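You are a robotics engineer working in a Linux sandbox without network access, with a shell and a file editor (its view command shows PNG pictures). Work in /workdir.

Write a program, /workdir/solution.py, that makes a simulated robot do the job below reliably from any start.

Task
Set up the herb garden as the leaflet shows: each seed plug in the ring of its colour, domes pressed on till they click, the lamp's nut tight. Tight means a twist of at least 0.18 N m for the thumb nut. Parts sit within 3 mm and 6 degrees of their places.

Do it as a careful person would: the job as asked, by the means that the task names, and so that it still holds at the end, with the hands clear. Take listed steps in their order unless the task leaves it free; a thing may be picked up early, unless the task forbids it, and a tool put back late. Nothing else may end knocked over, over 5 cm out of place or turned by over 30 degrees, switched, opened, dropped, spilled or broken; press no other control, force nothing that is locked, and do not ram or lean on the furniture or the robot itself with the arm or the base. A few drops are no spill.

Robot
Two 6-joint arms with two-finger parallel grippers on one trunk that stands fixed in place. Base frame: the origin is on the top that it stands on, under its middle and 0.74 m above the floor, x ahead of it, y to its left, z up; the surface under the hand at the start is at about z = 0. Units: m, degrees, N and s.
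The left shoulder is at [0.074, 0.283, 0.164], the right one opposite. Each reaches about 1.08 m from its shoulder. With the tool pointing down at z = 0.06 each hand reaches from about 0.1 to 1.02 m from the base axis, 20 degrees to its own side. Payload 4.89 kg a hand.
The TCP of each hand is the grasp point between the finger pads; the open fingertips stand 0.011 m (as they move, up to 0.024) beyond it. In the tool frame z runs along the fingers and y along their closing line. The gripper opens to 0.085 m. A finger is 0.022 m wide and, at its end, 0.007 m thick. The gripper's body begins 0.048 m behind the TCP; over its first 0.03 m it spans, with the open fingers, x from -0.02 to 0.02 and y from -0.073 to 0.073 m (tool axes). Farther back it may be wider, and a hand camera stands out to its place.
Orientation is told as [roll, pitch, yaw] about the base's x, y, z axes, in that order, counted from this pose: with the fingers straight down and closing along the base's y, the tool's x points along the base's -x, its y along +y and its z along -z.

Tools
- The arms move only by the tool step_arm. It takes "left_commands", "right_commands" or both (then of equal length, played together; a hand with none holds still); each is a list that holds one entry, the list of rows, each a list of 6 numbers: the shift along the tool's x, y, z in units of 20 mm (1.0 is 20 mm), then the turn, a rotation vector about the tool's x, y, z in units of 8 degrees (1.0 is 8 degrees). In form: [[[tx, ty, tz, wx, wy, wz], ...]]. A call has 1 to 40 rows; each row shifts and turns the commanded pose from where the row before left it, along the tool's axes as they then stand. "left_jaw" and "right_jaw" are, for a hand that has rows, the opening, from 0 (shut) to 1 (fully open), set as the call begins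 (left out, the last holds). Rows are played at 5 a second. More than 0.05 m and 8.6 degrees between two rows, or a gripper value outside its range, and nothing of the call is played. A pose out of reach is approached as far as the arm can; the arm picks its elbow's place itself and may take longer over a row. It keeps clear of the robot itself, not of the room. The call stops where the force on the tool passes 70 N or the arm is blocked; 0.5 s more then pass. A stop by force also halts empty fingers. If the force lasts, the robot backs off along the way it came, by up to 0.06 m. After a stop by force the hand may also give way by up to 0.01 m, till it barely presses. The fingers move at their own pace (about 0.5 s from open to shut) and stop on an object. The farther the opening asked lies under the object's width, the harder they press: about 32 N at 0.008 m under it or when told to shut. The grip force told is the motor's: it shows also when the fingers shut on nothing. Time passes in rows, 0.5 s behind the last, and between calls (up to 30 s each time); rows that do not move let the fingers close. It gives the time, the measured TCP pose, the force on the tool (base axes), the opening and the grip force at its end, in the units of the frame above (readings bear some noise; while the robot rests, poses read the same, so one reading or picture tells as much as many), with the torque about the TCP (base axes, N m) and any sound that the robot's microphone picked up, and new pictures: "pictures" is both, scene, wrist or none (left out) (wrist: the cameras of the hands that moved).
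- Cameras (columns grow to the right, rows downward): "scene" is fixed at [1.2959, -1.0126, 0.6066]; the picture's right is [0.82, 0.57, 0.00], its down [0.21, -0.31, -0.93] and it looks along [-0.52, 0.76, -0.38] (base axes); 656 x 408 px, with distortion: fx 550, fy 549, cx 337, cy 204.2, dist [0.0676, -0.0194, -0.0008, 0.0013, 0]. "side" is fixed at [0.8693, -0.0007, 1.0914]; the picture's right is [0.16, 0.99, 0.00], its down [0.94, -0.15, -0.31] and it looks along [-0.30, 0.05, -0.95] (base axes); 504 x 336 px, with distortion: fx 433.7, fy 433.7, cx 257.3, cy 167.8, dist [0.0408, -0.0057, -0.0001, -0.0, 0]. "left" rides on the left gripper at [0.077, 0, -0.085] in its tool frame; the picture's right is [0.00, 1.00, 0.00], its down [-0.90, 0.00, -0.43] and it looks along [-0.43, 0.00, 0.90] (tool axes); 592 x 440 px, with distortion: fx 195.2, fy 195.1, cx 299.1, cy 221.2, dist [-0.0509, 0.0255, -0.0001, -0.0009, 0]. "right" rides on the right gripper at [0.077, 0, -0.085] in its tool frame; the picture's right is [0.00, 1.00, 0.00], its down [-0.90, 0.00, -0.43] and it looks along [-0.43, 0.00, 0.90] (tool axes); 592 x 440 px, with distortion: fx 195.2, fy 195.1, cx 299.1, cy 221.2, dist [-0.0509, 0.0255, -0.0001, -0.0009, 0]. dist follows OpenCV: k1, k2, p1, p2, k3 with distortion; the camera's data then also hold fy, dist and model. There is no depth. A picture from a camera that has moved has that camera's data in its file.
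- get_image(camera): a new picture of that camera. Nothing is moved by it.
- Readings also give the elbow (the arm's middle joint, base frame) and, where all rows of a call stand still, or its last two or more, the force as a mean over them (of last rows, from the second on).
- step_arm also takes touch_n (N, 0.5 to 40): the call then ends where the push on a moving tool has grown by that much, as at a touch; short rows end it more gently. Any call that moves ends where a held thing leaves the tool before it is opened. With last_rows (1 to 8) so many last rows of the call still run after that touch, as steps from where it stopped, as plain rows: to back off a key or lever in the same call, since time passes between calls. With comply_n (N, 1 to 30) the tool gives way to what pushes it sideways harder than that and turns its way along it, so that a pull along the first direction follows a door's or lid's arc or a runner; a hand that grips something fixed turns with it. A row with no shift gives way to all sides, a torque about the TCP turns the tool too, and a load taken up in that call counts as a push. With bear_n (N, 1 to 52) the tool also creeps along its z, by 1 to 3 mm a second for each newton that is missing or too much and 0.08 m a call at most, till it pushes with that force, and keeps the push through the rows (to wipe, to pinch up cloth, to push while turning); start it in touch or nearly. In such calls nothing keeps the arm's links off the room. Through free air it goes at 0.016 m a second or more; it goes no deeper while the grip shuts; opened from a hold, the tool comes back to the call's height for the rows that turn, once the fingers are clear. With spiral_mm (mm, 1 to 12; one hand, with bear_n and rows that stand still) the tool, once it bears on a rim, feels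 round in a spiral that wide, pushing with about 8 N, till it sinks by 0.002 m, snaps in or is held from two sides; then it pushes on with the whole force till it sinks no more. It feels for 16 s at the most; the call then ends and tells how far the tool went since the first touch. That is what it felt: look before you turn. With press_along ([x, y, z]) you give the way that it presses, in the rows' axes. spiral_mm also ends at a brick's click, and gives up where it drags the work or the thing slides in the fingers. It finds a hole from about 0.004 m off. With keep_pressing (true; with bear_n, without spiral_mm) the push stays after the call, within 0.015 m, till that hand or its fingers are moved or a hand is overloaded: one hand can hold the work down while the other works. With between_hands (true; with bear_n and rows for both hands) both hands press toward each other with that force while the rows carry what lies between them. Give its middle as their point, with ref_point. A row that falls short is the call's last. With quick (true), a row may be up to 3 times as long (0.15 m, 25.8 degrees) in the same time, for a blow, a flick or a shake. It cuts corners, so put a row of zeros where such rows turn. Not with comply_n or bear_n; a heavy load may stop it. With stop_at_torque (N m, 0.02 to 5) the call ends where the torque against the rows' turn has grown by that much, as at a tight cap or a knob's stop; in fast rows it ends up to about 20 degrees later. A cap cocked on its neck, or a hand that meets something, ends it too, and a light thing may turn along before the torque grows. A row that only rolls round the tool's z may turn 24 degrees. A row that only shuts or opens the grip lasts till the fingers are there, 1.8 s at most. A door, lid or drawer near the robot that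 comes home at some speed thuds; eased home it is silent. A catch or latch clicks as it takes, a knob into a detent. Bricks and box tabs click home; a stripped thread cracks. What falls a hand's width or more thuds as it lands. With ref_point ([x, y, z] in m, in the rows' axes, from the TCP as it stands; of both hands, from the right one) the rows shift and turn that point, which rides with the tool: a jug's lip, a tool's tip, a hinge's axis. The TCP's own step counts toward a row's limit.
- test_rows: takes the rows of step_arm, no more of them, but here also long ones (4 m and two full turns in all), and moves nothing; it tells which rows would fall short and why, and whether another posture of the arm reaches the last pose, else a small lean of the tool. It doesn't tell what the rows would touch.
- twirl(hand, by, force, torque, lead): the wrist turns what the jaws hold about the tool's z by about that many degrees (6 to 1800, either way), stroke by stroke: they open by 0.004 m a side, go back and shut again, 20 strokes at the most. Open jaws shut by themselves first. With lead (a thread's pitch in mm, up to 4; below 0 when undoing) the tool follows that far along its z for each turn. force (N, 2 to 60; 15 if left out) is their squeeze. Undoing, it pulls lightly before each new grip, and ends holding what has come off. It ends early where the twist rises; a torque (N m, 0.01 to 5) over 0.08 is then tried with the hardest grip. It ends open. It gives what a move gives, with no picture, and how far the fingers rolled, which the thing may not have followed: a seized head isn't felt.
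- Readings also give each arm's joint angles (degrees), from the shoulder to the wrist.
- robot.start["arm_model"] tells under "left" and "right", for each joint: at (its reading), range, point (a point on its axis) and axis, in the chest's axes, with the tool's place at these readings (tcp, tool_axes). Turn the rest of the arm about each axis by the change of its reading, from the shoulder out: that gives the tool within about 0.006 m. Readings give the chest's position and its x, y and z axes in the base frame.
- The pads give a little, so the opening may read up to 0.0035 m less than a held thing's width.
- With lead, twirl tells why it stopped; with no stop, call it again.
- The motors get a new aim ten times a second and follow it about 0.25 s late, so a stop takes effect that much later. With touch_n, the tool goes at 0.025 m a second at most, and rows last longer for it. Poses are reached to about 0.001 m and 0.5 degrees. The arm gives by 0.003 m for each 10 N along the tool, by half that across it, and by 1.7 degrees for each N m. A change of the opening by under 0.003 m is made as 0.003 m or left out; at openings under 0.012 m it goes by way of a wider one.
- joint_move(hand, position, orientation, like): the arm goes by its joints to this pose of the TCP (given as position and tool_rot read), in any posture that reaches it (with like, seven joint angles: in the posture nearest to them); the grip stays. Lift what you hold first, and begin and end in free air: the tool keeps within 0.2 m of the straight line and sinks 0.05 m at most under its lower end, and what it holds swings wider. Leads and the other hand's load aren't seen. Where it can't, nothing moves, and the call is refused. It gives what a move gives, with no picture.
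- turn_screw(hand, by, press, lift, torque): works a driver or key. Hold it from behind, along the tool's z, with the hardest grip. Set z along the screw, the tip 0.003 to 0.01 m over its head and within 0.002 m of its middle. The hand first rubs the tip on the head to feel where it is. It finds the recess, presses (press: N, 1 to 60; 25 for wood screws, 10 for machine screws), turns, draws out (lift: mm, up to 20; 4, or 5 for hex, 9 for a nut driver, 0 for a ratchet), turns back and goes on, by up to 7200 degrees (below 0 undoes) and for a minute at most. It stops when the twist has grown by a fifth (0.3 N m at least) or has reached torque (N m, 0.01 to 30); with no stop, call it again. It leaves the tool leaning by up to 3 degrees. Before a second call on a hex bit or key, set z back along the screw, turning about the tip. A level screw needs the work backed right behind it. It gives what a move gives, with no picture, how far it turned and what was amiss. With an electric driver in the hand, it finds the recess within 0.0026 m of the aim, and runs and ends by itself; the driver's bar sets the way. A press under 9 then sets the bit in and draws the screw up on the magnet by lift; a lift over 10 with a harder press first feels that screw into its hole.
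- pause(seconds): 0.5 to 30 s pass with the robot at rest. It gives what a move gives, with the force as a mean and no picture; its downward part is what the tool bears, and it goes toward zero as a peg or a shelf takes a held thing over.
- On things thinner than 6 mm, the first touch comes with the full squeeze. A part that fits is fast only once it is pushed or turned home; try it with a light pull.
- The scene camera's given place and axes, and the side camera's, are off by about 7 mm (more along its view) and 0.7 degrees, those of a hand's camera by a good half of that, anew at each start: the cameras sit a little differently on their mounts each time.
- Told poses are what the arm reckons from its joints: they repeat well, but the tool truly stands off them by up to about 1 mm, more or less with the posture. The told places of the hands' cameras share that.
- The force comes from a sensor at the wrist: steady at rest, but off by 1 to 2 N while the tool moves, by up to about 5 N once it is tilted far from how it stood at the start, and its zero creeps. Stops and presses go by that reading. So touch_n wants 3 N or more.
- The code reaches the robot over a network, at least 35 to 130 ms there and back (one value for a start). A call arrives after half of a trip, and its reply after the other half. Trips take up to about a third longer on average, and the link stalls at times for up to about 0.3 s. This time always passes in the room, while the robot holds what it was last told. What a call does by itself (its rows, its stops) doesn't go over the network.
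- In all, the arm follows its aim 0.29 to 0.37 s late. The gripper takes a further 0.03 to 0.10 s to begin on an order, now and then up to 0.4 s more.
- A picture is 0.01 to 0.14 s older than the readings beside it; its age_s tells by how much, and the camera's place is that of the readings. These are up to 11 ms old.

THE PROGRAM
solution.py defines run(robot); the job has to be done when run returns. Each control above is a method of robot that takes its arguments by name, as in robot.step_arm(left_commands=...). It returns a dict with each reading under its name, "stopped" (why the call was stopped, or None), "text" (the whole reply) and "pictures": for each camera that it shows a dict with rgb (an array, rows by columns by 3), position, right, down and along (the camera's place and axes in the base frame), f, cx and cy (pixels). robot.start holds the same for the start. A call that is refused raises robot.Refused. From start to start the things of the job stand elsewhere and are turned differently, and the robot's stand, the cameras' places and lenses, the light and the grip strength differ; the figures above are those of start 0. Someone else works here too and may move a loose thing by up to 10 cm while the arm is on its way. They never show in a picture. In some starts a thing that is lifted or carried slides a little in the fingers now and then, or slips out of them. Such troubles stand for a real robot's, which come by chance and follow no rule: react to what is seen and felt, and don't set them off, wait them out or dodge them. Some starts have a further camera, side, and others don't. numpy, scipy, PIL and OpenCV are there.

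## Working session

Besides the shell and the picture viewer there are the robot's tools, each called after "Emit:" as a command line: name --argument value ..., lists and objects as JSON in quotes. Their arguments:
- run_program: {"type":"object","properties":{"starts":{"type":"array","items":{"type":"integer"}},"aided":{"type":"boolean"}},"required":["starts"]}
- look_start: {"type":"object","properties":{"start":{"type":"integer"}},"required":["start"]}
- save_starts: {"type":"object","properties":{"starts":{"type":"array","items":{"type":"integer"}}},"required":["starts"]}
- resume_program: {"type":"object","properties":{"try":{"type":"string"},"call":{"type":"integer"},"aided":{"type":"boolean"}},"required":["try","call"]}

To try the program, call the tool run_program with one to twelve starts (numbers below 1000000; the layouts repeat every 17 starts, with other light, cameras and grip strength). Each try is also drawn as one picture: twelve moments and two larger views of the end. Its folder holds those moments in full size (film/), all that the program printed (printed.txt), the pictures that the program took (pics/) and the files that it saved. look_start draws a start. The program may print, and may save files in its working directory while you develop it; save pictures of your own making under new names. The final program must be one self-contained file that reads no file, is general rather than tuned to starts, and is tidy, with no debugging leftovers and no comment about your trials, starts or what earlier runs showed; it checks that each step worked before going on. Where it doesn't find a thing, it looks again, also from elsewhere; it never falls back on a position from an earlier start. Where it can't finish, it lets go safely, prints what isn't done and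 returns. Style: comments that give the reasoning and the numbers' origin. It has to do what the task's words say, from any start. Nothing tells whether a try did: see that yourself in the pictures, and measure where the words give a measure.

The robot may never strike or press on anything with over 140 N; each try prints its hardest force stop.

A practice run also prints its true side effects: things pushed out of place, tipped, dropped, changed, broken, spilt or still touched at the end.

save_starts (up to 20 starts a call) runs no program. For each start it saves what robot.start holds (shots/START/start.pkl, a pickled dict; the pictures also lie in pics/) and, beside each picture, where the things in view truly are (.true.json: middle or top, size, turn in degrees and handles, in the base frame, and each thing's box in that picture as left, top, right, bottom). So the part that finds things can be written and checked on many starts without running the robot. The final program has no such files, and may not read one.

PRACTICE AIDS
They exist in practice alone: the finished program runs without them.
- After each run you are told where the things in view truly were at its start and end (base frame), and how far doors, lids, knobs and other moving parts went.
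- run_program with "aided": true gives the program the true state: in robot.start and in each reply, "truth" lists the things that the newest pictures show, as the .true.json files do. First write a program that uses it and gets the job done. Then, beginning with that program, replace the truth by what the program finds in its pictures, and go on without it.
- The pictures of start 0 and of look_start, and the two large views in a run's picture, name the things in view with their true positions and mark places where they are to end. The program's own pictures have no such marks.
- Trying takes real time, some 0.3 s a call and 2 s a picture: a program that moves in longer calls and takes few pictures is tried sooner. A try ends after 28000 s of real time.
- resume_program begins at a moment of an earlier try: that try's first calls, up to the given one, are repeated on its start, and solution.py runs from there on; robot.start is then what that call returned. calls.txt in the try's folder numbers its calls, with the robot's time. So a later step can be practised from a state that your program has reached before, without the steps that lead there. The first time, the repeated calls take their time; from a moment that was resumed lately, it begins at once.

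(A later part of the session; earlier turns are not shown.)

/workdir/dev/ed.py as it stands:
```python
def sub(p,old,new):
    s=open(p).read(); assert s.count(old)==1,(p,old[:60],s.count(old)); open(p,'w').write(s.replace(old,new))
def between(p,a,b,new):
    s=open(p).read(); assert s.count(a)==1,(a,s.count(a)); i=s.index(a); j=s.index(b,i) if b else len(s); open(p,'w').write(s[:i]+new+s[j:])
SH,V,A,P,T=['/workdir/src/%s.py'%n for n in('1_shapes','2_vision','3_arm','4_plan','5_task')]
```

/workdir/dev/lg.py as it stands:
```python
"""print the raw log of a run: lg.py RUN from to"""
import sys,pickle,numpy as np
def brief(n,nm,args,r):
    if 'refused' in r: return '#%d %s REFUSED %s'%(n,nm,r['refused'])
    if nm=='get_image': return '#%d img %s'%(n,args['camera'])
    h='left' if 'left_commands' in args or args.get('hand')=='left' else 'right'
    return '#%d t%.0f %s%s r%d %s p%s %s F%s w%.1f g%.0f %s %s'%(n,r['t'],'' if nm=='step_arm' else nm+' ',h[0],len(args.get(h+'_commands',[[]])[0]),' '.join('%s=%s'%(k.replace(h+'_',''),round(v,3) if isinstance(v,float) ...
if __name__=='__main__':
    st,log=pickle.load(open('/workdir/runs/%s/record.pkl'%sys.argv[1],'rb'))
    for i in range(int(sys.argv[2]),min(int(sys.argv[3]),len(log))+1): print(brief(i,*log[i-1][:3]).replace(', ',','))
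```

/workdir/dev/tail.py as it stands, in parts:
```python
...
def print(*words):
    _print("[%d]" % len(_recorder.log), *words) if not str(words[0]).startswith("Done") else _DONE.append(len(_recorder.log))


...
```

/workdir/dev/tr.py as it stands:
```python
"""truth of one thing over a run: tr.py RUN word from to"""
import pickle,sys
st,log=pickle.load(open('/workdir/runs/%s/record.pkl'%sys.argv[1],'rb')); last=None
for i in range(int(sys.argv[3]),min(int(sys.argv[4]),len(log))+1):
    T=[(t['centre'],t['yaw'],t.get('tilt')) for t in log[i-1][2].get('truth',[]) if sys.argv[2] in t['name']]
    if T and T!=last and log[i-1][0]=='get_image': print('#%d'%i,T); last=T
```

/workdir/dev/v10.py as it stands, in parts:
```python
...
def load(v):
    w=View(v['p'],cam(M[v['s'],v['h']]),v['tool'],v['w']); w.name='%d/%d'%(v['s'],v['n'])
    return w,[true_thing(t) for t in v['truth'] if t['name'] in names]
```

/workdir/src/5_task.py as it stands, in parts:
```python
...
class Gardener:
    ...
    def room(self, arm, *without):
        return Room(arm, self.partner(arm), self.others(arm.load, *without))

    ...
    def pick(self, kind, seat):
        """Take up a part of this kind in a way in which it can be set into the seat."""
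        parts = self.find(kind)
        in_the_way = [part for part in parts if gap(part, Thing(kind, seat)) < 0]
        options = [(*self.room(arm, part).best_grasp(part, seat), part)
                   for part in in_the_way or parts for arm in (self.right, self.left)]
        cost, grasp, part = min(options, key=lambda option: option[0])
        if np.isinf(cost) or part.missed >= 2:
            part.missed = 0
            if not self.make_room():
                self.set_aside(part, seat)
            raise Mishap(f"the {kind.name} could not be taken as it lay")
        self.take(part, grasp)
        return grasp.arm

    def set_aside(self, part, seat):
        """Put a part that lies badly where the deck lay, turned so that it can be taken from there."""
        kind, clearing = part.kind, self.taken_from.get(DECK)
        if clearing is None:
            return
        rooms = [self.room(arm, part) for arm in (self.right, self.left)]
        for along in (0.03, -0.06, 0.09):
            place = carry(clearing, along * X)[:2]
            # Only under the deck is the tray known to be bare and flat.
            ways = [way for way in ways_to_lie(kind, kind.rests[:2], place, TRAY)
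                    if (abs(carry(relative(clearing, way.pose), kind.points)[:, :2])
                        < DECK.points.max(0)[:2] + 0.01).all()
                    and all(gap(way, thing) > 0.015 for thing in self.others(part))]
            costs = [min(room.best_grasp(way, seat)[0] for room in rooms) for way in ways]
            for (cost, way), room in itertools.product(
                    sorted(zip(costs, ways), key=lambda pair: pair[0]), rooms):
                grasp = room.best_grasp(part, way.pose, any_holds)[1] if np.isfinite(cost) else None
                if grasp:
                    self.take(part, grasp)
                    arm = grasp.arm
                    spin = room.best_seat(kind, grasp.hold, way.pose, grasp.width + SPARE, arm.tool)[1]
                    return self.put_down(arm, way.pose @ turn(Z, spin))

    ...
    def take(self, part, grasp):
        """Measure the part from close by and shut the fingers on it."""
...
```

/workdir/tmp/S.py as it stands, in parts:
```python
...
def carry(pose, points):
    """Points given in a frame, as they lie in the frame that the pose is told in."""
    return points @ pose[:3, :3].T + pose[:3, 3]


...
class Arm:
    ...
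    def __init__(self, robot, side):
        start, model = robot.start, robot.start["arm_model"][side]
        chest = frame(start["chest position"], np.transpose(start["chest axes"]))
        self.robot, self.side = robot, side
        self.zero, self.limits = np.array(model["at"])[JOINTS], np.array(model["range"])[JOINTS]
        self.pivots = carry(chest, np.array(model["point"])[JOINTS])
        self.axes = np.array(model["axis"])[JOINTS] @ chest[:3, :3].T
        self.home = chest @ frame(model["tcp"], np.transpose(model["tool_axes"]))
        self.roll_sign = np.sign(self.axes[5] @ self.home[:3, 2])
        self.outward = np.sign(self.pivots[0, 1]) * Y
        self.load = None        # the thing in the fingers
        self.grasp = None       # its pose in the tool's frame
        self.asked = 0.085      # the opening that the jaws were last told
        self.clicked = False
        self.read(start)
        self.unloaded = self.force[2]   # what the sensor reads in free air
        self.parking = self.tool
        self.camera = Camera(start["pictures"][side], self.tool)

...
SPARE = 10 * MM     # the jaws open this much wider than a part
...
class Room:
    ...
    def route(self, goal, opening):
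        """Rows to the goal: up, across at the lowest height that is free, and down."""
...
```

Emit:
run_program --starts '[1013,1014,1015,1016,1017,1018,1019,1020]' --aided true

```text
start 1013: the program ran to its end; ended at 995 s after 362 calls; force stops 0; side effects: none; picture: runs/023_start1013/film.png
truly, at the start (base frame, m): herb tank middle [0.544, -0.144, 0.038], turned -12.0 degrees; planting deck middle [0.441, -0.403, 0.016], turned 85.0 degrees; net basket middle [0.53, -0.5, 0.035], turned 85.0 degrees; basil seed plug middle [0.626, 0.239, 0.04], turned 87.0 degrees; net basket middle [0.538, -0.411, 0.035], turned 85.0 degrees; chive seed plug middle [0.619, 0.104, 0.04], turned 87.0 degrees; net basket middle [0.545, -0.322, 0.035], turned 85.0 degrees; catnip seed plug middle [0.622, 0.171, 0.04], turned 87.0 degrees; lamp post middle [0.554, 0.208, 0.022], turned 177.0 degrees; grow lamp middle [0.454, 0.213, 0.019], turned 87.0 degrees; clear dome middle [0.606, -0.507, 0.023], turned 85.0 degrees; clear dome middle [0.613, -0.417, 0.023], turned 85.0 degrees; clear dome middle [0.621, -0.328, 0.023], turned 85.0 degrees; thumb nut middle [0.629, 0.304, 0.013], turned 87.0 degrees; herb garden tray middle [0.516, -0.409, 0.008], turned 85.0 degrees; herb garden tray middle [0.532, 0.208, 0.009], turned 87.0 degrees
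truly, at the end (base frame, m): herb tank middle [0.544, -0.145, 0.038], turned -12.0 degrees; planting deck middle [0.542, -0.156, 0.079], turned -12.0 degrees; net basket middle [0.544, -0.15, 0.074], turned 124.0 degrees; basil seed plug middle [0.466, -0.133, 0.083], turned 47.0 degrees; net basket middle [0.466, -0.133, 0.074], turned 121.0 degrees; chive seed plug middle [0.544, -0.15, 0.083], turned 60.0 degrees; net basket middle [0.622, -0.167, 0.074], turned 103.0 degrees; catnip seed plug middle [0.622, -0.166, 0.083], turned 57.0 degrees; lamp post middle [0.555, -0.092, 0.139], turned -12.0 degrees; grow lamp middle [0.547, -0.123, 0.228], turned -14.0 degrees; clear dome middle [0.544, -0.15, 0.116], turned 120.0 degrees; clear dome middle [0.466, -0.133, 0.116], turned 114.0 degrees; clear dome middle [0.622, -0.167, 0.116], turned 91.0 degrees; thumb nut middle [0.555, -0.093, 0.246], turned 37.0 degrees; herb garden leaflet middle [0.199, -0.095, 0.133], turned 98.0 degrees; herb garden tray middle [0.516, -0.409, 0.008], turned 85.0 degrees
[158] test drop of the orange plug 0.04 40
[161] The orange plug has to be tried again: the orange plug is not in the fingers.
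[179] The orange plug has to be tried again: the orange plug could not be taken as it lay.
[276] test drop of the post 0.04 0
[279] The post has to be tried again: the post is not in the fingers.
[362] The herb garden is set up.
[362] calls 362 cpu 102 wall 1114
[362] steps ended at [64, 80, 96, 114, 133, 149, 200, 224, 245, 264, 304, 323, 348]

start 1014: the program ran to its end; ended at 838 s after 338 calls; force stops 0; side effects: none; picture: runs/023_start1014/film.png
truly, at the start (base frame, m): herb tank middle [0.53, -0.132, 0.038], turned -154.0 degrees; planting deck middle [0.442, -0.414, 0.016], turned 88.0 degrees; net basket middle [0.535, -0.507, 0.035], turned 88.0 degrees; basil seed plug middle [0.606, 0.276, 0.04], turned 98.0 degrees; net basket middle [0.539, -0.417, 0.035], turned 88.0 degrees; chive seed plug middle [0.626, 0.142, 0.04], turned 98.0 degrees; net basket middle [0.542, -0.328, 0.035], turned 88.0 degrees; catnip seed plug middle [0.616, 0.209, 0.04], turned 98.0 degrees; lamp post middle [0.542, 0.231, 0.022], turned -172.0 degrees; grow lamp middle [0.443, 0.216, 0.019], turned 98.0 degrees; clear dome middle [0.611, -0.51, 0.023], turned 88.0 degrees; clear dome middle [0.614, -0.42, 0.023], turned 88.0 degrees; clear dome middle [0.618, -0.331, 0.023], turned 88.0 degrees; thumb nut middle [0.597, 0.34, 0.013], turned 98.0 degrees; herb garden tray middle [0.517, -0.417, 0.008], turned 88.0 degrees; herb garden tray middle [0.52, 0.228, 0.009], turned 98.0 degrees
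truly, at the end (base frame, m): herb tank middle [0.53, -0.132, 0.038], turned -154.0 degrees; planting deck middle [0.525, -0.121, 0.079], turned -154.0 degrees; net basket middle [0.529, -0.126, 0.074], turned 132.0 degrees; basil seed plug middle [0.599, -0.091, 0.083], turned 67.0 degrees; net basket middle [0.6, -0.091, 0.074], turned 127.0 degrees; chive seed plug middle [0.529, -0.126, 0.083], turned -66.0 degrees; net basket middle [0.456, -0.162, 0.074], turned 115.0 degrees; catnip seed plug middle [0.456, -0.162, 0.083], turned 65.0 degrees; lamp post middle [0.542, 0.231, 0.022], turned -172.0 degrees; grow lamp middle [0.443, 0.216, 0.019], turned 98.0 degrees; clear dome middle [0.6, -0.091, 0.116], turned 127.0 degrees; clear dome middle [0.483, -0.393, 0.023], turned 119.0 degrees; clear dome middle [0.529, -0.126, 0.116], turned 116.0 degrees; thumb nut middle [0.597, 0.34, 0.013], turned 98.0 degrees; herb garden tray middle [0.517, -0.417, 0.008], turned 88.0 degrees; herb garden leaflet middle [0.2, -0.073, 0.133], turned 101.0 degrees
[143] test drop of the purple plug 0.06 -30
[146] The purple plug has to be tried again: the purple plug is not in the fingers.
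[183] The purple plug has to be tried again: the purple plug could not be taken as it lay.
[209] test drop of the dome 0.05 20
[212] The green dome has to be tried again: the dome is not in the fingers.
[283] The orange dome has to be tried again: the dome could not be taken as it lay.
[289] The orange dome has to be tried again: the dome was not where it had been seen.
[293] The orange dome has to be tried again: the dome lies upside down.
[304] The orange dome has to be tried again: the dome could not be taken as it lay.
[310] The orange dome has to be tried again: the dome was not where it had been seen.
[314] The orange dome has to be tried again: the dome lies upside down.
[325] The orange dome has to be tried again: the dome could not be taken as it lay.
[325] Gave up: the orange dome could not be fitted.
[338] Not done: orange dome, post, lamp, thumb nut.
[338] calls 338 cpu 142 wall 892
[338] steps ended at [64, 83, 99, 115, 134, 169, 200, 249, 271]

start 1015: the program ran to its end; ended at 995 s after 348 calls; force stops 0; side effects: none; picture: runs/023_start1015/film.png
truly, at the start (base frame, m): herb tank middle [0.482, -0.095, 0.038], turned 12.0 degrees; planting deck middle [0.391, -0.354, 0.016], turned 87.0 degrees; net basket middle [0.483, -0.448, 0.035], turned 87.0 degrees; basil seed plug middle [0.571, 0.278, 0.04], turned 96.0 degrees; net basket middle [0.488, -0.358, 0.035], turned 87.0 degrees; chive seed plug middle [0.586, 0.143, 0.04], turned 96.0 degrees; net basket middle [0.492, -0.269, 0.035], turned 87.0 degrees; catnip seed plug middle [0.579, 0.21, 0.04], turned 96.0 degrees; lamp post middle [0.505, 0.236, 0.022], turned -174.0 degrees; grow lamp middle [0.406, 0.225, 0.019], turned 96.0 degrees; clear dome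 middle [0.559, -0.452, 0.023], turned 87.0 degrees; clear dome middle [0.564, -0.362, 0.023], turned 87.0 degrees; clear dome middle [0.568, -0.273, 0.023], turned 87.0 degrees; thumb nut middle [0.565, 0.342, 0.013], turned 96.0 degrees; herb garden tray middle [0.466, -0.357, 0.008], turned 87.0 degrees; herb garden tray middle [0.484, 0.233, 0.009], turned 96.0 degrees
truly, at the end (base frame, m): herb tank middle [0.482, -0.095, 0.038], turned 12.0 degrees; planting deck middle [0.485, -0.107, 0.079], turned 12.0 degrees; net basket middle [0.484, -0.101, 0.074], turned 86.0 degrees; basil seed plug middle [0.406, -0.116, 0.083], turned 49.0 degrees; net basket middle [0.562, -0.084, 0.074], turned 28.0 degrees; chive seed plug middle [0.483, -0.1, 0.083], turned 64.0 degrees; net basket middle [0.405, -0.117, 0.074], turned 112.0 degrees; catnip seed plug middle [0.562, -0.084, 0.083], turned 78.0 degrees; lamp post middle [0.471, -0.042, 0.139], turned 12.0 degrees; grow lamp middle [0.477, -0.074, 0.228], turned 11.0 degrees; clear dome middle [0.562, -0.084, 0.116], turned 85.0 degrees; clear dome middle [0.405, -0.117, 0.116], turned 172.0 degrees; clear dome middle [0.484, -0.101, 0.116], turned 114.0 degrees; thumb nut middle [0.471, -0.043, 0.246], turned 19.0 degrees; herb garden leaflet middle [0.161, -0.066, 0.133], turned 89.0 degrees; herb garden tray middle [0.466, -0.357, 0.008], turned 87.0 degrees
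[75] The green basket has to be tried again: the dome was not where it had been seen.
[84] test drop of the basket 0.05 25
[87] The green basket has to be tried again: the basket is not in the fingers.
[186] test drop of the orange plug 0.04 -45
[189] The orange plug has to be tried again: the orange plug is not in the fingers.
[348] The herb garden is set up.
[348] calls 348 cpu 121 wall 1122
[348] steps ended at [67, 108, 124, 142, 161, 177, 210, 232, 252, 271, 292, 310, 333]

start 1016: the program ran to its end; ended at 683 s after 268 calls; force stops 0; side effects: none; picture: runs/023_start1016/film.png
truly, at the start (base frame, m): herb tank middle [0.5, -0.055, 0.038], turned -36.0 degrees; planting deck middle [0.396, -0.374, 0.016], turned 92.0 degrees; net basket middle [0.496, -0.461, 0.035], turned 92.0 degrees; basil seed plug middle [0.56, 0.314, 0.04], turned 93.0 degrees; net basket middle [0.493, -0.371, 0.035], turned 92.0 degrees; chive seed plug middle [0.566, 0.179, 0.04], turned 93.0 degrees; net basket middle [0.491, -0.282, 0.035], turned 92.0 degrees; catnip seed plug middle [0.563, 0.246, 0.04], turned 93.0 degrees; lamp post middle [0.491, 0.276, 0.022], turned -177.0 degrees; grow lamp middle [0.391, 0.271, 0.019], turned 93.0 degrees; clear dome middle [0.572, -0.458, 0.023], turned 92.0 degrees; clear dome middle [0.569, -0.369, 0.023], turned 92.0 degrees; clear dome middle [0.566, -0.279, 0.023], turned 92.0 degrees; thumb nut middle [0.557, 0.379, 0.013], turned 93.0 degrees; herb garden tray middle [0.469, 0.275, 0.009], turned 93.0 degrees; herb garden tray middle [0.471, -0.372, 0.008], turned 92.0 degrees
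truly, at the end (base frame, m): herb tank middle [0.5, -0.055, 0.038], turned -36.0 degrees; planting deck middle [0.494, -0.064, 0.079], turned -36.0 degrees; net basket middle [0.563, -0.105, 0.074], turned 55.0 degrees; basil seed plug middle [0.433, -0.012, 0.083], turned 85.0 degrees; net basket middle [0.433, -0.012, 0.074], turned 130.0 degrees; chive seed plug middle [0.498, -0.059, 0.083], turned 80.0 degrees; net basket middle [0.498, -0.059, 0.074], turned 102.0 degrees; catnip seed plug middle [0.563, -0.105, 0.083], turned 57.0 degrees; lamp post middle [0.491, 0.276, 0.022], turned -177.0 degrees; grow lamp middle [0.391, 0.271, 0.019], turned 93.0 degrees; clear dome middle [0.498, -0.059, 0.116], turned 99.0 degrees; clear dome middle [0.466, -0.354, 0.023], turned 67.0 degrees; clear dome middle [0.433, -0.012, 0.116], turned 125.0 degrees; thumb nut middle [0.557, 0.379, 0.013], turned 93.0 degrees; herb garden tray middle [0.469, 0.275, 0.009], turned 93.0 degrees; herb garden tray middle [0.471, -0.372, 0.008], turned 92.0 degrees
[131] test drop of the green plug 0.05 35
[134] The green plug has to be tried again: the green plug is not in the fingers.
[200] test drop of the dome 0.05 20
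[203] The green dome has to be tried again: the dome is not in the fingers.
[212] The green dome has to be tried again: the dome lies upside down.
[254] The orange dome has to be tried again: the left arm finds no free way.
[254] The orange dome has to be tried again: the left arm finds no free way.
[254] The orange dome has to be tried again: the left arm finds no free way.
[254] The orange dome has to be tried again: the left arm finds no free way.
[254] The orange dome has to be tried again: the left arm finds no free way.
[254] The orange dome has to be tried again: the left arm finds no free way.
[254] The orange dome has to be tried again: the left arm finds no free way.
[254] Gave up: the orange dome could not be fitted.
[268] Not done: orange dome, post, lamp, thumb nut.
[268] calls 268 cpu 183 wall 806
[268] steps ended at [65, 84, 102, 120, 156, 174, 190, 233, 253]

start 1017: the program ran to its end; ended at 985 s after 346 calls; force stops 0; side effects: none; picture: runs/023_start1017/film.png
truly, at the start (base frame, m): herb tank middle [0.546, -0.012, 0.038], turned -47.0 degrees; planting deck middle [0.449, -0.319, 0.016], turned 89.0 degrees; net basket middle [0.545, -0.41, 0.035], turned 89.0 degrees; basil seed plug middle [0.607, 0.33, 0.04], turned 90.0 degrees; net basket middle [0.546, -0.32, 0.035], turned 89.0 degrees; chive seed plug middle [0.607, 0.195, 0.04], turned 90.0 degrees; net basket middle [0.547, -0.231, 0.035], turned 89.0 degrees; catnip seed plug middle [0.607, 0.262, 0.04], turned 90.0 degrees; lamp post middle [0.537, 0.296, 0.022], turned -180.0 degrees; grow lamp middle [0.436, 0.295, 0.019], turned 90.0 degrees; clear dome middle [0.621, -0.411, 0.023], turned 89.0 degrees; clear dome middle [0.622, -0.321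, 0.023], turned 89.0 degrees; clear dome middle [0.623, -0.232, 0.023], turned 89.0 degrees; thumb nut middle [0.607, 0.395, 0.013], turned 90.0 degrees; herb garden tray middle [0.515, 0.295, 0.009], turned 90.0 degrees; herb garden tray middle [0.524, -0.32, 0.008], turned 89.0 degrees
truly, at the end (base frame, m): herb tank middle [0.546, -0.012, 0.038], turned -47.0 degrees; planting deck middle [0.538, -0.019, 0.079], turned -47.0 degrees; net basket middle [0.598, -0.073, 0.074], turned 165.0 degrees; basil seed plug middle [0.489, 0.044, 0.083], turned 58.0 degrees; net basket middle [0.488, 0.044, 0.074], turned 119.0 degrees; chive seed plug middle [0.542, -0.014, 0.083], turned 72.0 degrees; net basket middle [0.542, -0.015, 0.074], turned 103.0 degrees; catnip seed plug middle [0.598, -0.073, 0.083], turned 58.0 degrees; lamp post middle [0.585, 0.026, 0.139], turned -47.0 degrees; grow lamp middle [0.56, 0.005, 0.228], turned -48.0 degrees; clear dome middle [0.488, 0.044, 0.116], turned 153.0 degrees; clear dome middle [0.542, -0.015, 0.116], turned 118.0 degrees; clear dome middle [0.598, -0.073, 0.116], turned 104.0 degrees; thumb nut middle [0.583, 0.026, 0.246], turned 20.0 degrees; herb garden tray middle [0.524, -0.32, 0.008], turned 89.0 degrees; herb garden tray middle [0.515, 0.295, 0.009], turned 90.0 degrees
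[74] The green basket has to be tried again: the basket was not where it had been seen.
[83] test drop of the basket 0.05 -25
[86] The green basket has to be tried again: the basket is not in the fingers.
[202] test drop of the dome 0.06 30
[205] The green dome has to be tried again: the dome is not in the fingers.
[346] The herb garden is set up.
[346] calls 346 cpu 120 wall 1132
[346] steps ended at [66, 107, 123, 142, 160, 176, 192, 229, 248, 268, 290, 309, 332]

start 1018: the program ran to its end; ended at 1060 s after 408 calls; force stops 0; side effects: none; picture: runs/023_start1018/film.png
truly, at the start (base frame, m): herb tank middle [0.521, -0.013, 0.038], turned 88.0 degrees; planting deck middle [0.451, -0.332, 0.016], turned 94.0 degrees; net basket middle [0.555, -0.414, 0.035], turned 94.0 degrees; basil seed plug middle [0.61, 0.361, 0.04], turned 87.0 degrees; net basket middle [0.548, -0.325, 0.035], turned 94.0 degrees; chive seed plug middle [0.603, 0.227, 0.04], turned 87.0 degrees; net basket middle [0.541, -0.235, 0.035], turned 94.0 degrees; catnip seed plug middle [0.607, 0.294, 0.04], turned 87.0 degrees; lamp post middle [0.539, 0.331, 0.022], turned 177.0 degrees; grow lamp middle [0.438, 0.336, 0.019], turned 87.0 degrees; clear dome middle [0.631, -0.408, 0.023], turned 94.0 degrees; clear dome middle [0.624, -0.319, 0.023], turned 94.0 degrees; clear dome middle [0.617, -0.229, 0.023], turned 94.0 degrees; thumb nut middle [0.614, 0.426, 0.013], turned 87.0 degrees; herb garden tray middle [0.526, -0.326, 0.008], turned 94.0 degrees; herb garden tray middle [0.517, 0.331, 0.009], turned 87.0 degrees
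truly, at the end (base frame, m): herb tank middle [0.521, -0.013, 0.038], turned 88.0 degrees; planting deck middle [0.533, -0.013, 0.079], turned 88.0 degrees; net basket middle [0.526, -0.092, 0.074], turned 133.0 degrees; basil seed plug middle [0.526, -0.092, 0.083], turned 46.0 degrees; net basket middle [0.528, -0.012, 0.074], turned 135.0 degrees; chive seed plug middle [0.528, -0.011, 0.083], turned 19.0 degrees; net basket middle [0.53, 0.067, 0.074], turned 123.0 degrees; catnip seed plug middle [0.53, 0.067, 0.083], turned 63.0 degrees; lamp post middle [0.467, -0.011, 0.139], turned -92.0 degrees; grow lamp middle [0.5, -0.013, 0.228], turned 87.0 degrees; clear dome middle [0.53, 0.067, 0.116], turned -162.0 degrees; clear dome middle [0.526, -0.092, 0.116], turned 121.0 degrees; clear dome middle [0.528, -0.012, 0.116], turned 120.0 degrees; thumb nut middle [0.468, -0.011, 0.246], turned 19.0 degrees; herb garden leaflet middle [0.228, -0.103, 0.133], turned 96.0 degrees; herb garden tray middle [0.526, -0.326, 0.008], turned 94.0 degrees
[53] The deck has to be tried again: the basket was not where it had been seen.
[150] test drop of the purple plug 0.05 35
[153] The purple plug has to be tried again: the purple plug is not in the fingers.
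[202] test drop of the dome 0.05 -20
[205] The green dome has to be tried again: the dome is not in the fingers.
[408] The herb garden is set up.
[408] calls 408 cpu 100 wall 1237
[408] steps ended at [72, 89, 105, 121, 140, 175, 192, 230, 249, 271, 351, 371, 394]

start 1019: the program ran to its end; ended at 936 s after 355 calls; force stops 0; side effects: none; picture: runs/023_start1019/film.png
truly, at the start (base frame, m): herb tank middle [0.524, -0.07, 0.038], turned 8.0 degrees; planting deck middle [0.432, -0.401, 0.016], turned 90.0 degrees; net basket middle [0.529, -0.491, 0.035], turned 90.0 degrees; basil seed plug middle [0.605, 0.271, 0.04], turned 88.0 degrees; net basket middle [0.529, -0.401, 0.035], turned 90.0 degrees; chive seed plug middle [0.6, 0.136, 0.04], turned 88.0 degrees; net basket middle [0.529, -0.312, 0.035], turned 90.0 degrees; catnip seed plug middle [0.603, 0.203, 0.04], turned 88.0 degrees; lamp post middle [0.534, 0.239, 0.022], turned 178.0 degrees; grow lamp middle [0.433, 0.242, 0.019], turned 88.0 degrees; clear dome middle [0.605, -0.491, 0.023], turned 90.0 degrees; clear dome middle [0.605, -0.401, 0.023], turned 90.0 degrees; clear dome middle [0.605, -0.312, 0.023], turned 90.0 degrees; thumb nut middle [0.607, 0.336, 0.013], turned 88.0 degrees; herb garden tray middle [0.512, 0.239, 0.009], turned 88.0 degrees; herb garden tray middle [0.507, -0.401, 0.008], turned 90.0 degrees
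truly, at the end (base frame, m): herb tank middle [0.582, 0.012, 0.038], turned 8.0 degrees; planting deck middle [0.583, 0.0, 0.079], turned 8.0 degrees; net basket middle [0.504, -0.005, 0.074], turned 144.0 degrees; basil seed plug middle [0.504, -0.005, 0.083], turned 51.0 degrees; net basket middle [0.662, 0.017, 0.074], turned 140.0 degrees; chive seed plug middle [0.584, 0.006, 0.083], turned 80.0 degrees; net basket middle [0.583, 0.006, 0.074], turned 124.0 degrees; catnip seed plug middle [0.662, 0.017, 0.083], turned 78.0 degrees; lamp post middle [0.574, 0.065, 0.139], turned 8.0 degrees; grow lamp middle [0.578, 0.033, 0.228], turned 7.0 degrees; clear dome middle [0.583, 0.006, 0.116], turned 140.0 degrees; clear dome middle [0.504, -0.005, 0.116], turned 128.0 degrees; clear dome middle [0.662, 0.017, 0.116], turned 111.0 degrees; thumb nut middle [0.574, 0.064, 0.246], turned 20.0 degrees; herb garden tray middle [0.507, -0.401, 0.008], turned 90.0 degrees; herb garden tray middle [0.512, 0.239, 0.009], turned 88.0 degrees
[9] Looking again: the tank is not where it was seen.
[81] test drop of the basket 0.04 35
[84] The green basket has to be tried again: the basket is not in the fingers.
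[309] test drop of the nut 0.05 25
[312] The thumb nut has to be tried again: the nut is not in the fingers.
[355] The herb garden is set up.
[355] calls 355 cpu 102 wall 1070
[355] steps ended at [71, 107, 124, 140, 159, 175, 191, 212, 233, 253, 280, 300, 340]

start 1020: the program ran to its end; ended at 941 s after 345 calls; force stops 0; side effects: none; picture: runs/023_start1020/film.png
truly, at the start (base frame, m): herb tank middle [0.515, -0.074, 0.038], turned 7.0 degrees; planting deck middle [0.44, -0.315, 0.016], turned 90.0 degrees; net basket middle [0.537, -0.405, 0.035], turned 90.0 degrees; basil seed plug middle [0.636, 0.336, 0.04], turned 89.0 degrees; net basket middle [0.537, -0.315, 0.035], turned 90.0 degrees; chive seed plug middle [0.634, 0.201, 0.04], turned 89.0 degrees; net basket middle [0.537, -0.225, 0.035], turned 90.0 degrees; catnip seed plug middle [0.635, 0.268, 0.04], turned 89.0 degrees; lamp post middle [0.566, 0.303, 0.022], turned 179.0 degrees; grow lamp middle [0.465, 0.305, 0.019], turned 89.0 degrees; clear dome middle [0.613, -0.405, 0.023], turned 90.0 degrees; clear dome middle [0.613, -0.315, 0.023], turned 90.0 degrees; clear dome middle [0.613, -0.225, 0.023], turned 90.0 degrees; thumb nut middle [0.638, 0.401, 0.013], turned 89.0 degrees; herb garden tray middle [0.544, 0.303, 0.009], turned 89.0 degrees; herb garden tray middle [0.515, -0.315, 0.008], turned 90.0 degrees
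truly, at the end (base frame, m): herb tank middle [0.515, -0.074, 0.038], turned 7.0 degrees; planting deck middle [0.517, -0.086, 0.079], turned 7.0 degrees; net basket middle [0.437, -0.089, 0.074], turned 125.0 degrees; basil seed plug middle [0.437, -0.088, 0.083], turned 47.0 degrees; net basket middle [0.517, -0.079, 0.074], turned 110.0 degrees; chive seed plug middle [0.517, -0.079, 0.083], turned 65.0 degrees; net basket middle [0.596, -0.07, 0.074], turned 108.0 degrees; catnip seed plug middle [0.596, -0.07, 0.083], turned 65.0 degrees; lamp post middle [0.509, -0.021, 0.139], turned 7.0 degrees; grow lamp middle [0.512, -0.053, 0.228], turned 6.0 degrees; clear dome middle [0.437, -0.089, 0.116], turned 126.0 degrees; clear dome middle [0.517, -0.079, 0.116], turned 115.0 degrees; clear dome middle [0.596, -0.07, 0.116], turned 111.0 degrees; thumb nut middle [0.509, -0.022, 0.246], turned 23.0 degrees; herb garden leaflet middle [0.226, -0.101, 0.133], turned 96.0 degrees; herb garden tray middle [0.515, -0.315, 0.008], turned 90.0 degrees
[56] test drop of the deck 0.06 10
[59] The deck has to be tried again: the deck is not in the fingers.
[281] test drop of the lamp 0.06 15
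[282]    # 282 ['heard: thud']
[284] The lamp has to be tried again: the lamp is not in the fingers.
[345] The herb garden is set up.
[345] calls 345 cpu 87 wall 1044
[345] steps ended at [83, 102, 118, 135, 156, 174, 192, 213, 232, 250, 271, 306, 331]
```

```bash
cd /workdir/dev; python3 lg.py 023_start1014 272 289 | grep -v img | cut -c1-150; python3 tr.py 023_start1014 dome 272 290 | cut -c1-170; python3 q14.py '023' post 2>&1 | cut -c1-260; python3 q14.py '022' post 2>&1 | cut -c1-260
```

```text
#272 t664 r r17 jaw=0.682 p[560.5,-375.1,123.8] [1.1,60.5,28.8] F[-0.5,0.7,-0.5] w58.3 g0  
#274 t666 r r7  p[528.4,-392.9,71.7] [1.2,61.0,28.8] F[-1.0,1.2,0.1] w58.1 g0  
#276 t668 r r3  p[528.5,-393.1,72.9] [1.2,61.5,28.4] F[-0.6,1.6,0.0] w58.3 g0  
#277 t669 r r3  p[529.3,-392.5,72.7] [0.2,61.5,27.4] F[-0.7,1.4,-0.6] w58.3 g0  
#278 t673 r r17 touch_n=4 p[529.6,-392.8,32.4] [0.2,61.5,27.4] F[-0.6,1.4,-0.2] w58.1 g0  
#279 t675 r r4 jaw=0.0 p[529.8,-392.8,32.6] [0.2,61.5,27.5] F[0.3,1.3,-0.3] w47.3 g36  
#280 t681 r r25  p[436.8,-383.6,132.5] [0.2,-29.9,-0.1] F[-0.1,-0.5,1.0] w47.3 g36  
#281 t682 r r4  p[435.6,-383.9,71.8] [0.2,-29.9,-0.1] F[-0.6,-0.3,0.3] w47.3 g37  
#282 t685 r r11 touch_n=4 p[435.8,-384.0,72.2] [0.2,-29.9,-0.1] F[-0.5,-0.6,0.4] w47.3 g36  
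#283 t687 r r3 jaw=0.674 p[435.7,-384.0,72.1] [0.2,-29.9,-0.1] F[-0.6,-0.7,0.8] w57.1 g0  
#284 t693 r r24 jaw=0.682 p[494.6,-383.6,163.2] [0.5,60.3,0.1] F[0.5,1.0,-0.9] w57.1 g0  
#286 t698 r r18 jaw=1.0 p[482.7,-423.9,240.0] [-0.1,0.1,-0.1] F[-0.1,-0.1,-0.2] w85.2 g0  
#288 t699 r r5 jaw=1.0 p[482.2,-344.2,239.9] [-0.1,0.1,-0.1] F[0.3,-0.8,1.4] w85.2 g0  
#273 [([0.6, -0.091, 0.116], 127.0, 0), ([0.518, -0.399, 0.023], 71.0, 180), ([0.529, -0.126, 0.116], 116.0, 0)]
#285 [([0.6, -0.091, 0.116], 127.0, 0), ([0.485, -0.38, 0.023], 57.0, 180), ([0.529, -0.126, 0.116], 116.0, 0)]
start1013: #297(-0.1 0.2 s0.75) 56 |
start1014: |
start1015: #285(-0.1 0.1 s0.76) 56 |
start1016: |
start1017: #285(-0.3 -1.0 s0.87) 56 |
start1018: #285(-0.9 -2.1 s0.00) 36 #296(-1.0 -2.1 s0.00) 30 #308(-0.4 -0.7 s0.00) 35 #319(-0.2 -3.5 s0.00) 10 #326(0.8 -2.5 s0.00) 9 #332(-1.8 -3.6 s0.00) 24 #342(-0.4 -0.7 s0.00) 52 |
start1019: #267(-0.3 0.2 s0.79) 55 |
start1020: #266(0.7 -0.3 s0.87) 56 |
start1004: #275(1.1 0.6 s0.75) 56 |
start1005: #285(-0.7 -0.9 s0.84) 56 |
start1006: #278(-0.2 1.0 s0.79) 56 |
start1009: #300(-1.1 0.3 s0.00) 55 |
start1010: #284(0.5 0.8 s0.73) 55 |
start1011: #268(-0.3 0.5 s0.14) 55 |
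start1012: #329(0.2 -0.1 s0.67) 56 |
start1013: |
start1014: |
start1015: |
start24: #248(0.2 0.9 s0.80) 34 #262(0.8 0.9 s0.80) 38 #273(0.1 2.2 s0.78) 34 #285(0.7 -0.1 s0.80) 56 |
```

```bash
cd /workdir/dev; python3 - <<'E'
import pickle
st,log=pickle.load(open('/workdir/runs/023_start1014/record.pkl','rb'))
for i in (281,282):
    print('---',i,log[i-1][1]['right_commands'][0][:2]); print('\n'.join(l for l in log[i-1][2]['text'].split('\n') if not l.startswith(('left','chest'))))
E
python3 fs.py 023_start1018 279 296 | grep -v "^#.* r3  p" | cut -c1-185; cat q14.py
```

```text
--- 281 [[0.2975368006201197, 5.506773042134546e-06, 0.5068865178225327, -0.0, -8.919991214727076e-18, 2.9045360369223174e-26], [0.6545809613642586, 1.211490070324312e-05, 1.1151503392095725, -0.0, -8.919991214727076e-18, 2.9045360369223174e-26]]
t: 682.3
right_position: [0.4356, -0.3839, 0.0718]
right_tool_rot: [0.2, -29.9, -0.1]
right_ft_force: [-0.6, -0.3, 0.3]
right_moment: [0.08, 0.01, 0.04]
right_width: 0.0473
right_finger_force: 37.1
right_joint angles: [-23.4, -5.6, 0.0, 159.4, 181.6, 78.4, -20.6]
right_elbow: [0.0251, -0.3971, 0.5868]
right hand out of reach, approached as far as the arm can: row 3 (row 3: the arm would meet the robot's body; short by 0.003 m and 0.0 degrees)
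right joints allow a turn about the tool's z of: [190.0, -150.0]
--- 282 [[0.05699826307346805, 1.6943458754230185e-11, 0.09830778782529777, -0.0, -8.919991214727076e-18, 2.0569486738712266e-26], [0.05699826307346805, 1.6943458754230185e-11, 0.09830778782529777, -0.0, -8.919991214727076e-18, 2.0569486738712266e-26]]
t: 685.2
right_position: [0.4358, -0.384, 0.0722]
right_tool_rot: [0.2, -29.9, -0.1]
right_ft_force: [-0.5, -0.6, 0.4]
right_moment: [0.1, 0.02, 0.06]
right_width: 0.0473
right_finger_force: 36.4
right_joint angles: [-23.4, -5.7, 0.0, 159.4, 181.4, 78.4, -20.5]
right_elbow: [0.0241, -0.3969, 0.587]
right joints allow a turn about the tool's z of: [190.0, -150.0]
#279 t648 l r4 jaw=0.0 p[540.0,368.0,35.1] [-0.5,35.9,86.8] F[-0.8,0.5,1.6] w22.0 g37  
#280 t657 l r40  p[497.6,105.2,250.5] [-40.9,-19.6,-91.3] F[0.9,-0.1,1.8] w22.0 g38  
#281 t661 l r19  p[479.9,-10.2,250.6] [0.0,-54.4,178.4] F[1.0,-0.5,2.3] w22.0 g38  
     fit[943] trial v[282] 0.67 post (465.7 -11.0 100.0) yaw -91.6 tilt 0.5 moved [-0.1, -0.2, -0.1] err [2.1, -0.0, 0.5] true yaw -92 tilt 3
     fit[1078] trial v[282] 0.89 post (454.9 -10.7 96.5) yaw -91.6 tilt 2.8 moved [0.9, -0.2, -0.3] err [-3.7, 0.2, -3.1] true yaw -92 tilt 3
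     fit[1113] follow_garden v[282] 0.71 tank (533.2 -14.0 0.0) yaw 88.5 tilt 0.0 moved [2.2, -1.7, -0.0] err [0.9, -0.7, -0.5] true yaw 88 tilt 0
     fit[1114] seat v[282] 0.62 socket (532.0 -14.4 0.0) yaw 88.5 tilt 0.0 moved [-1.3, -0.4, 0.0]
#283 t666 l r5  p[481.8,-13.2,234.4] [-0.7,-52.1,179.0] F[1.3,-0.1,3.0] w22.0 g38  
     fit[1115] trial v[284] 0.88 post (465.4 -12.8 81.6) yaw -91.5 tilt 0.1 moved [-0.2, 0.0, 0.1] err [-2.3, -0.6, -0.9] true yaw -92 tilt 0
     fit[1116] follow_garden v[284] 0.56 tank (532.9 -13.6 -0.0) yaw 88.7 tilt 0.0 moved [-0.4, 0.4, -0.0] err [0.5, -0.3, -0.5] true yaw 88 tilt 0
     fit[1117] seat v[282, 284] 0.00 socket (532.9 -13.6 -0.0) yaw 88.7 tilt 0.0 moved [0.0, 0.0, 0.0]
#286 t672 l r25 touch_n=4 p[482.1,-12.8,201.8] [-0.6,-52.1,179.4] F[1.4,-0.1,2.1] w22.0 g38 stopped in row 15 (left hand): the force on the tool changed 
#287 t673 l r3 bear_n=8.6 p[482.7,-12.1,201.6] [-0.3,-52.3,179.0] F[-0.6,-0.9,8.2] w22.0 g37  
#288 t674 l r12 touch_n=4 p[482.5,-12.4,201.1] [-0.5,-52.2,179.2] F[0.4,-0.8,2.8] w22.0 g38 stopped in row 3 (left hand): the force on the tool changed  
#289 t676 l r3 bear_n=17.6 p[482.2,-12.3,199.6] [-0.5,-52.2,179.2] F[-2.2,-1.1,13.3] w22.0 g38  
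#290 t677 l r12 touch_n=4 p[482.2,-12.7,198.7] [-0.6,-52.2,179.4] F[0.9,-0.4,2.2] w22.0 g38 stopped in row 3 (left hand): the force on the tool changed  
#291 t678 l r3 bear_n=17.6 p[482.4,-12.3,198.8] [-0.4,-52.3,179.2] F[-2.4,-1.3,17.8] w22.0 g38  
#293 t682 l r7  p[482.6,-12.8,233.0] [-0.9,-51.8,179.1] F[1.1,0.0,2.4] w22.0 g38  
     fit[1118] trial v[294] 0.87 post (465.8 -12.0 80.3) yaw -91.6 tilt 0.2 moved [-0.5, -0.0, 0.1] err [-2.8, -0.1, -1.2] true yaw -92 tilt 1
     fit[1119] follow_garden v[294] 0.55 tank (532.9 -13.7 -0.0) yaw 88.7 tilt 0.0 moved [0.0, -0.1, -0.0] err [0.5, -0.5, -0.5] true yaw 89 tilt 0
     fit[1120] seat v[282, 294] 0.00 socket (532.9 -13.7 -0.0) yaw 88.7 tilt 0.0 moved [0.0, 0.0, 0.0]
"""attempts per step, with offsets in the tank's frame relative to the last one"""
from fs import *
from sl import tool
import glob,os
for d in sorted(glob.glob('/workdir/runs/%s_start*'%sys.argv[1])):
    run=os.path.basename(d)
    try: r=Run(run)
    except Exception as e: continue
    F=r.fits; out=run[4:]+':'
    for kind in sys.argv[2].split(','):
        A=[]
        for i,f in enumerate(F):
            if f['who']!='seat' or len(f['views'])<2: continue
            j=max(j for j in range(i) if F[j]['who']=='trial')
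            if kind not in F[j]['after'][0][0]: continue
            tank=[F[j] for j in range(i) if F[j]['who']=='follow_garden'][-1]['after'][0][1]
            n=f['n']
            while n<len(r.R.log) and 'touch_n' not in r.R.log[n][1]: n+=1
            if n>=len(r.R.log): continue
            h='left' if 'left_commands' in r.R.log[n][1] else 'right'; m=n; k0=n-1 if r.R.log[n-1][0]!='get_image' else n-2
            while 'touch_n' in r.R.log[m+1][1] or 'bear_n' in r.R.log[m+1][1]: m+=1
            p0,p1=(np.array(r.R.log[k][2][h+'_position']) for k in (k0,m))
            A.append((n,p0,p1,tank,f['sure']))
        for n,p0,p1,tank,s in A:
            out+=' #%d(%.1f %.1f s%.2f) %.0f'%(n,*((p0-A[-1][2])@tank[:3,:3])[:2]*1000,s,(p0-p1)[2]*1000) if kind in('nut','lamp','post') else ' %.0f'%((p0-p1)[2]*1000)
        out+=' |'
    print(out)
```

```bash
cd /workdir/dev; python3 - <<'E'
import pickle,glob,re,numpy as np
ok=[];bad=[]
for d in sorted(glob.glob('/workdir/runs/0*/record.pkl')):
    st,log=pickle.load(open(d,'rb'))
    for i,l in enumerate(log):
        r=l[2]
        if l[0]!='step_arm' or 'refused' in r: continue
        h='left' if 'left_commands' in l[1] else 'right'
        m=[x for x in r['text'].split('\n') if 'out of reach' in x]
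        j=r[h+'_joint angles']
        if m: bad.append((d.split('/')[-2],i+1,j[1],j[3],j[4],m[0].split('(')[-1][:70]))
        else: ok.append((j[3],j[1],j[4],d.split('/')[-2],i+1))
ok.sort(); print(len(ok),ok[-8:]); print(np.percentile([o[0] for o in ok],[50,99,99.9]))
print(len(bad)); [print(b) for b in bad[-12:]]
print(st['arm_model']['right']['range'])
E
```

```text
21261 [(159.3, -4.9, 182.5, '023_start1014', 324), (159.3, -0.3, 182.9, '023_start1015', 133), (159.3, -0.3, 183.0, '023_start1015', 132), (159.4, -5.7, 181.4, '023_start1014', 282), (159.4, -5.7, 181.5, '023_start1014', 283), (159.4, -4.5, 183.0, '023_start1014', 325), (159.4, -4.5, 183.1, '023_start1014', 303), (159.4, -4.5, 183.1, '023_start1014', 304)]
[103.9   140.8   158.174]
6
('013_start12', 50, -10.0, 113.0, 106.7, "row 3: the arm would meet the robot's body; short by 0.011 m and 0.0 d")
('013_start12', 252, -10.8, 108.1, 100.5, "row 19: the arm would meet the robot's body; short by 0.004 m and 0.0 ")
('022_start1012', 386, -2.8, 107.2, 109.8, 'row 3: the arm would meet the other arm; short by 0.012 m and 0.0 degr')
('023_start1014', 281, -5.6, 159.4, 181.6, "row 3: the arm would meet the robot's body; short by 0.003 m and 0.0 d")
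('023_start1014', 302, -4.8, 159.4, 182.8, "row 3: the arm would meet the robot's body; short by 0.003 m and 0.0 d")
('023_start1014', 323, -4.8, 159.4, 182.7, "row 3: the arm would meet the robot's body; short by 0.003 m and 0.0 d")
[[-170.0, 170.0], [-95.0, 112.0], [0.0, 0.0], [2.0, 164.0], [-66.0, 273.0], [-170.0, 170.0], [-175.0, 175.0]]
```

```bash
cd /workdir/dev; python3 - <<'E'
from ed import *
sub(A,'''        self.pivots = carry(chest''','''        self.limits[2, 1] -= 5      # before the elbow's limit the arm folds against itself
        self.pivots = carry(chest''')
sub(T,'''        cost, grasp, part = min(options, key=lambda option: option[0])
        if np.isinf(cost) or part.missed >= 2:
''','''        for _, grasp, part in sorted(options, key=lambda option: option[0]):
            if self.can_get_to(part, grasp):
                break
        else:
            grasp = None
        if grasp is None or part.missed >= 2:
''')
sub(T,'''    def set_aside(self, part, seat):''','''    def can_get_to(self, part, grasp):
        """Whether there is such a grasp, and a free way to it: the parked arm may stand over it."""
        try:
            return grasp and self.room(grasp.arm).route(part.pose @ grasp.hold, grasp.width + SPARE)
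        except Mishap:
            return False

    def set_aside(self, part, seat):''')
sub(T,'''                if grasp:
                    self.take(part, grasp)''','''                if self.can_get_to(part, grasp):
                    self.take(part, grasp)''')
E
grep -n "def pick" -A48 ../src/5_task.py
```

```text
323:    def pick(self, kind, seat):
324-        """Take up a part of this kind in a way in which it can be set into the seat."""
325-        parts = self.find(kind)
326-        in_the_way = [part for part in parts if gap(part, Thing(kind, seat)) < 0]
327-        options = [(*self.room(arm, part).best_grasp(part, seat), part)
328-                   for part in in_the_way or parts for arm in (self.right, self.left)]
329-        for _, grasp, part in sorted(options, key=lambda option: option[0]):
330-            if self.can_get_to(part, grasp):
331-                break
332-        else:
333-            grasp = None
334-        if grasp is None or part.missed >= 2:
335-            part.missed = 0
336-            if not self.make_room():
337-                self.set_aside(part, seat)
338-            raise Mishap(f"the {kind.name} could not be taken as it lay")
339-        self.take(part, grasp)
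340-        return grasp.arm
341-
342-    def can_get_to(self, part, grasp):
343-        """Whether there is such a grasp, and a free way to it: the parked arm may stand over it."""
344-        try:
345-            return grasp and self.room(grasp.arm).route(part.pose @ grasp.hold, grasp.width + SPARE)
346-        except Mishap:
347-            return False
348-
349-    def set_aside(self, part, seat):
350-        """Put a part that lies badly where the deck lay, turned so that it can be taken from there."""
351-        kind, clearing = part.kind, self.taken_from.get(DECK)
352-        if clearing is None:
353-            return
354-        rooms = [self.room(arm, part) for arm in (self.right, self.left)]
355-        for along in (0.03, -0.06, 0.09):
356-            place = carry(clearing, along * X)[:2]
357-            # Only under the deck is the tray known to be bare and flat.
358-            ways = [way for way in ways_to_lie(kind, kind.rests[:2], place, TRAY)
359-                    if (abs(carry(relative(clearing, way.pose), kind.points)[:, :2])
360-                        < DECK.points.max(0)[:2] + 0.01).all()
361-                    and all(gap(way, thing) > 0.015 for thing in self.others(part))]
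362-            costs = [min(room.best_grasp(way, seat)[0] for room in rooms) for way in ways]
363-            for (cost, way), room in itertools.product(
364-                    sorted(zip(costs, ways), key=lambda pair: pair[0]), rooms):
365-                grasp = room.best_grasp(part, way.pose, any_holds)[1] if np.isfinite(cost) else None
366-                if self.can_get_to(part, grasp):
367-                    self.take(part, grasp)
368-                    arm = grasp.arm
369-                    spin = room.best_seat(kind, grasp.hold, way.pose, grasp.width + SPARE, arm.tool)[1]
370-                    return self.put_down(arm, way.pose @ turn(Z, spin))
371-
```

```bash
cd /workdir/dev; python3 - <<'E'
import pickle,glob,re,numpy as np
W=[];A=[];T=[]
for d in sorted(glob.glob('/workdir/runs/0[12]*/record.pkl')):
    st,log=pickle.load(open(d,'rb'))
    for i,l in enumerate(log):
        r=l[2]
        if 'refused' in r: print('refused',d,i,r); continue
        if l[0]=='twirl':
            h=l[1]['hand']; b=[x for x in log[:i] if x[0]!='get_image'][-1][2][h+'_joint angles'][6]
            W.append((r[h+'_joint angles'][6],b)); T.append(r['text'])
        elif l[0]=='step_arm':
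            h='left' if 'left_commands' in l[1] else 'right'; A.append(r[h+'_joint angles'])
W=np.array(W); A=np.array(A); print(len(W),'after twirl',np.sort(W[:,0]).round()[[0,1,2,3,5,-6,-4,-3,-2,-1]],'before',np.sort(W[:,1]).round()[[0,1,2,-3,-2,-1]])
print(A.min(0),A.max(0)); print('\n'.join(l for l in T[-1].split('\n') if not l.startswith(('left_','right_','chest'))))
E
```

```text
180 after twirl [-156. -156. -156. -156. -156.   35.   36.   36.   39.   39.] before [-156. -156. -156.   11.   24.   64.]
[ -63.6  -39.1    0.     7.8   21.8   33.3 -169.2] [ 84.9  73.7   0.  159.4 239.2 140.9 168.7]
t: 888.5
fingers rolled: 251.0
strokes: 4
stopped: the twist at the wrist rose to the torque asked for
```

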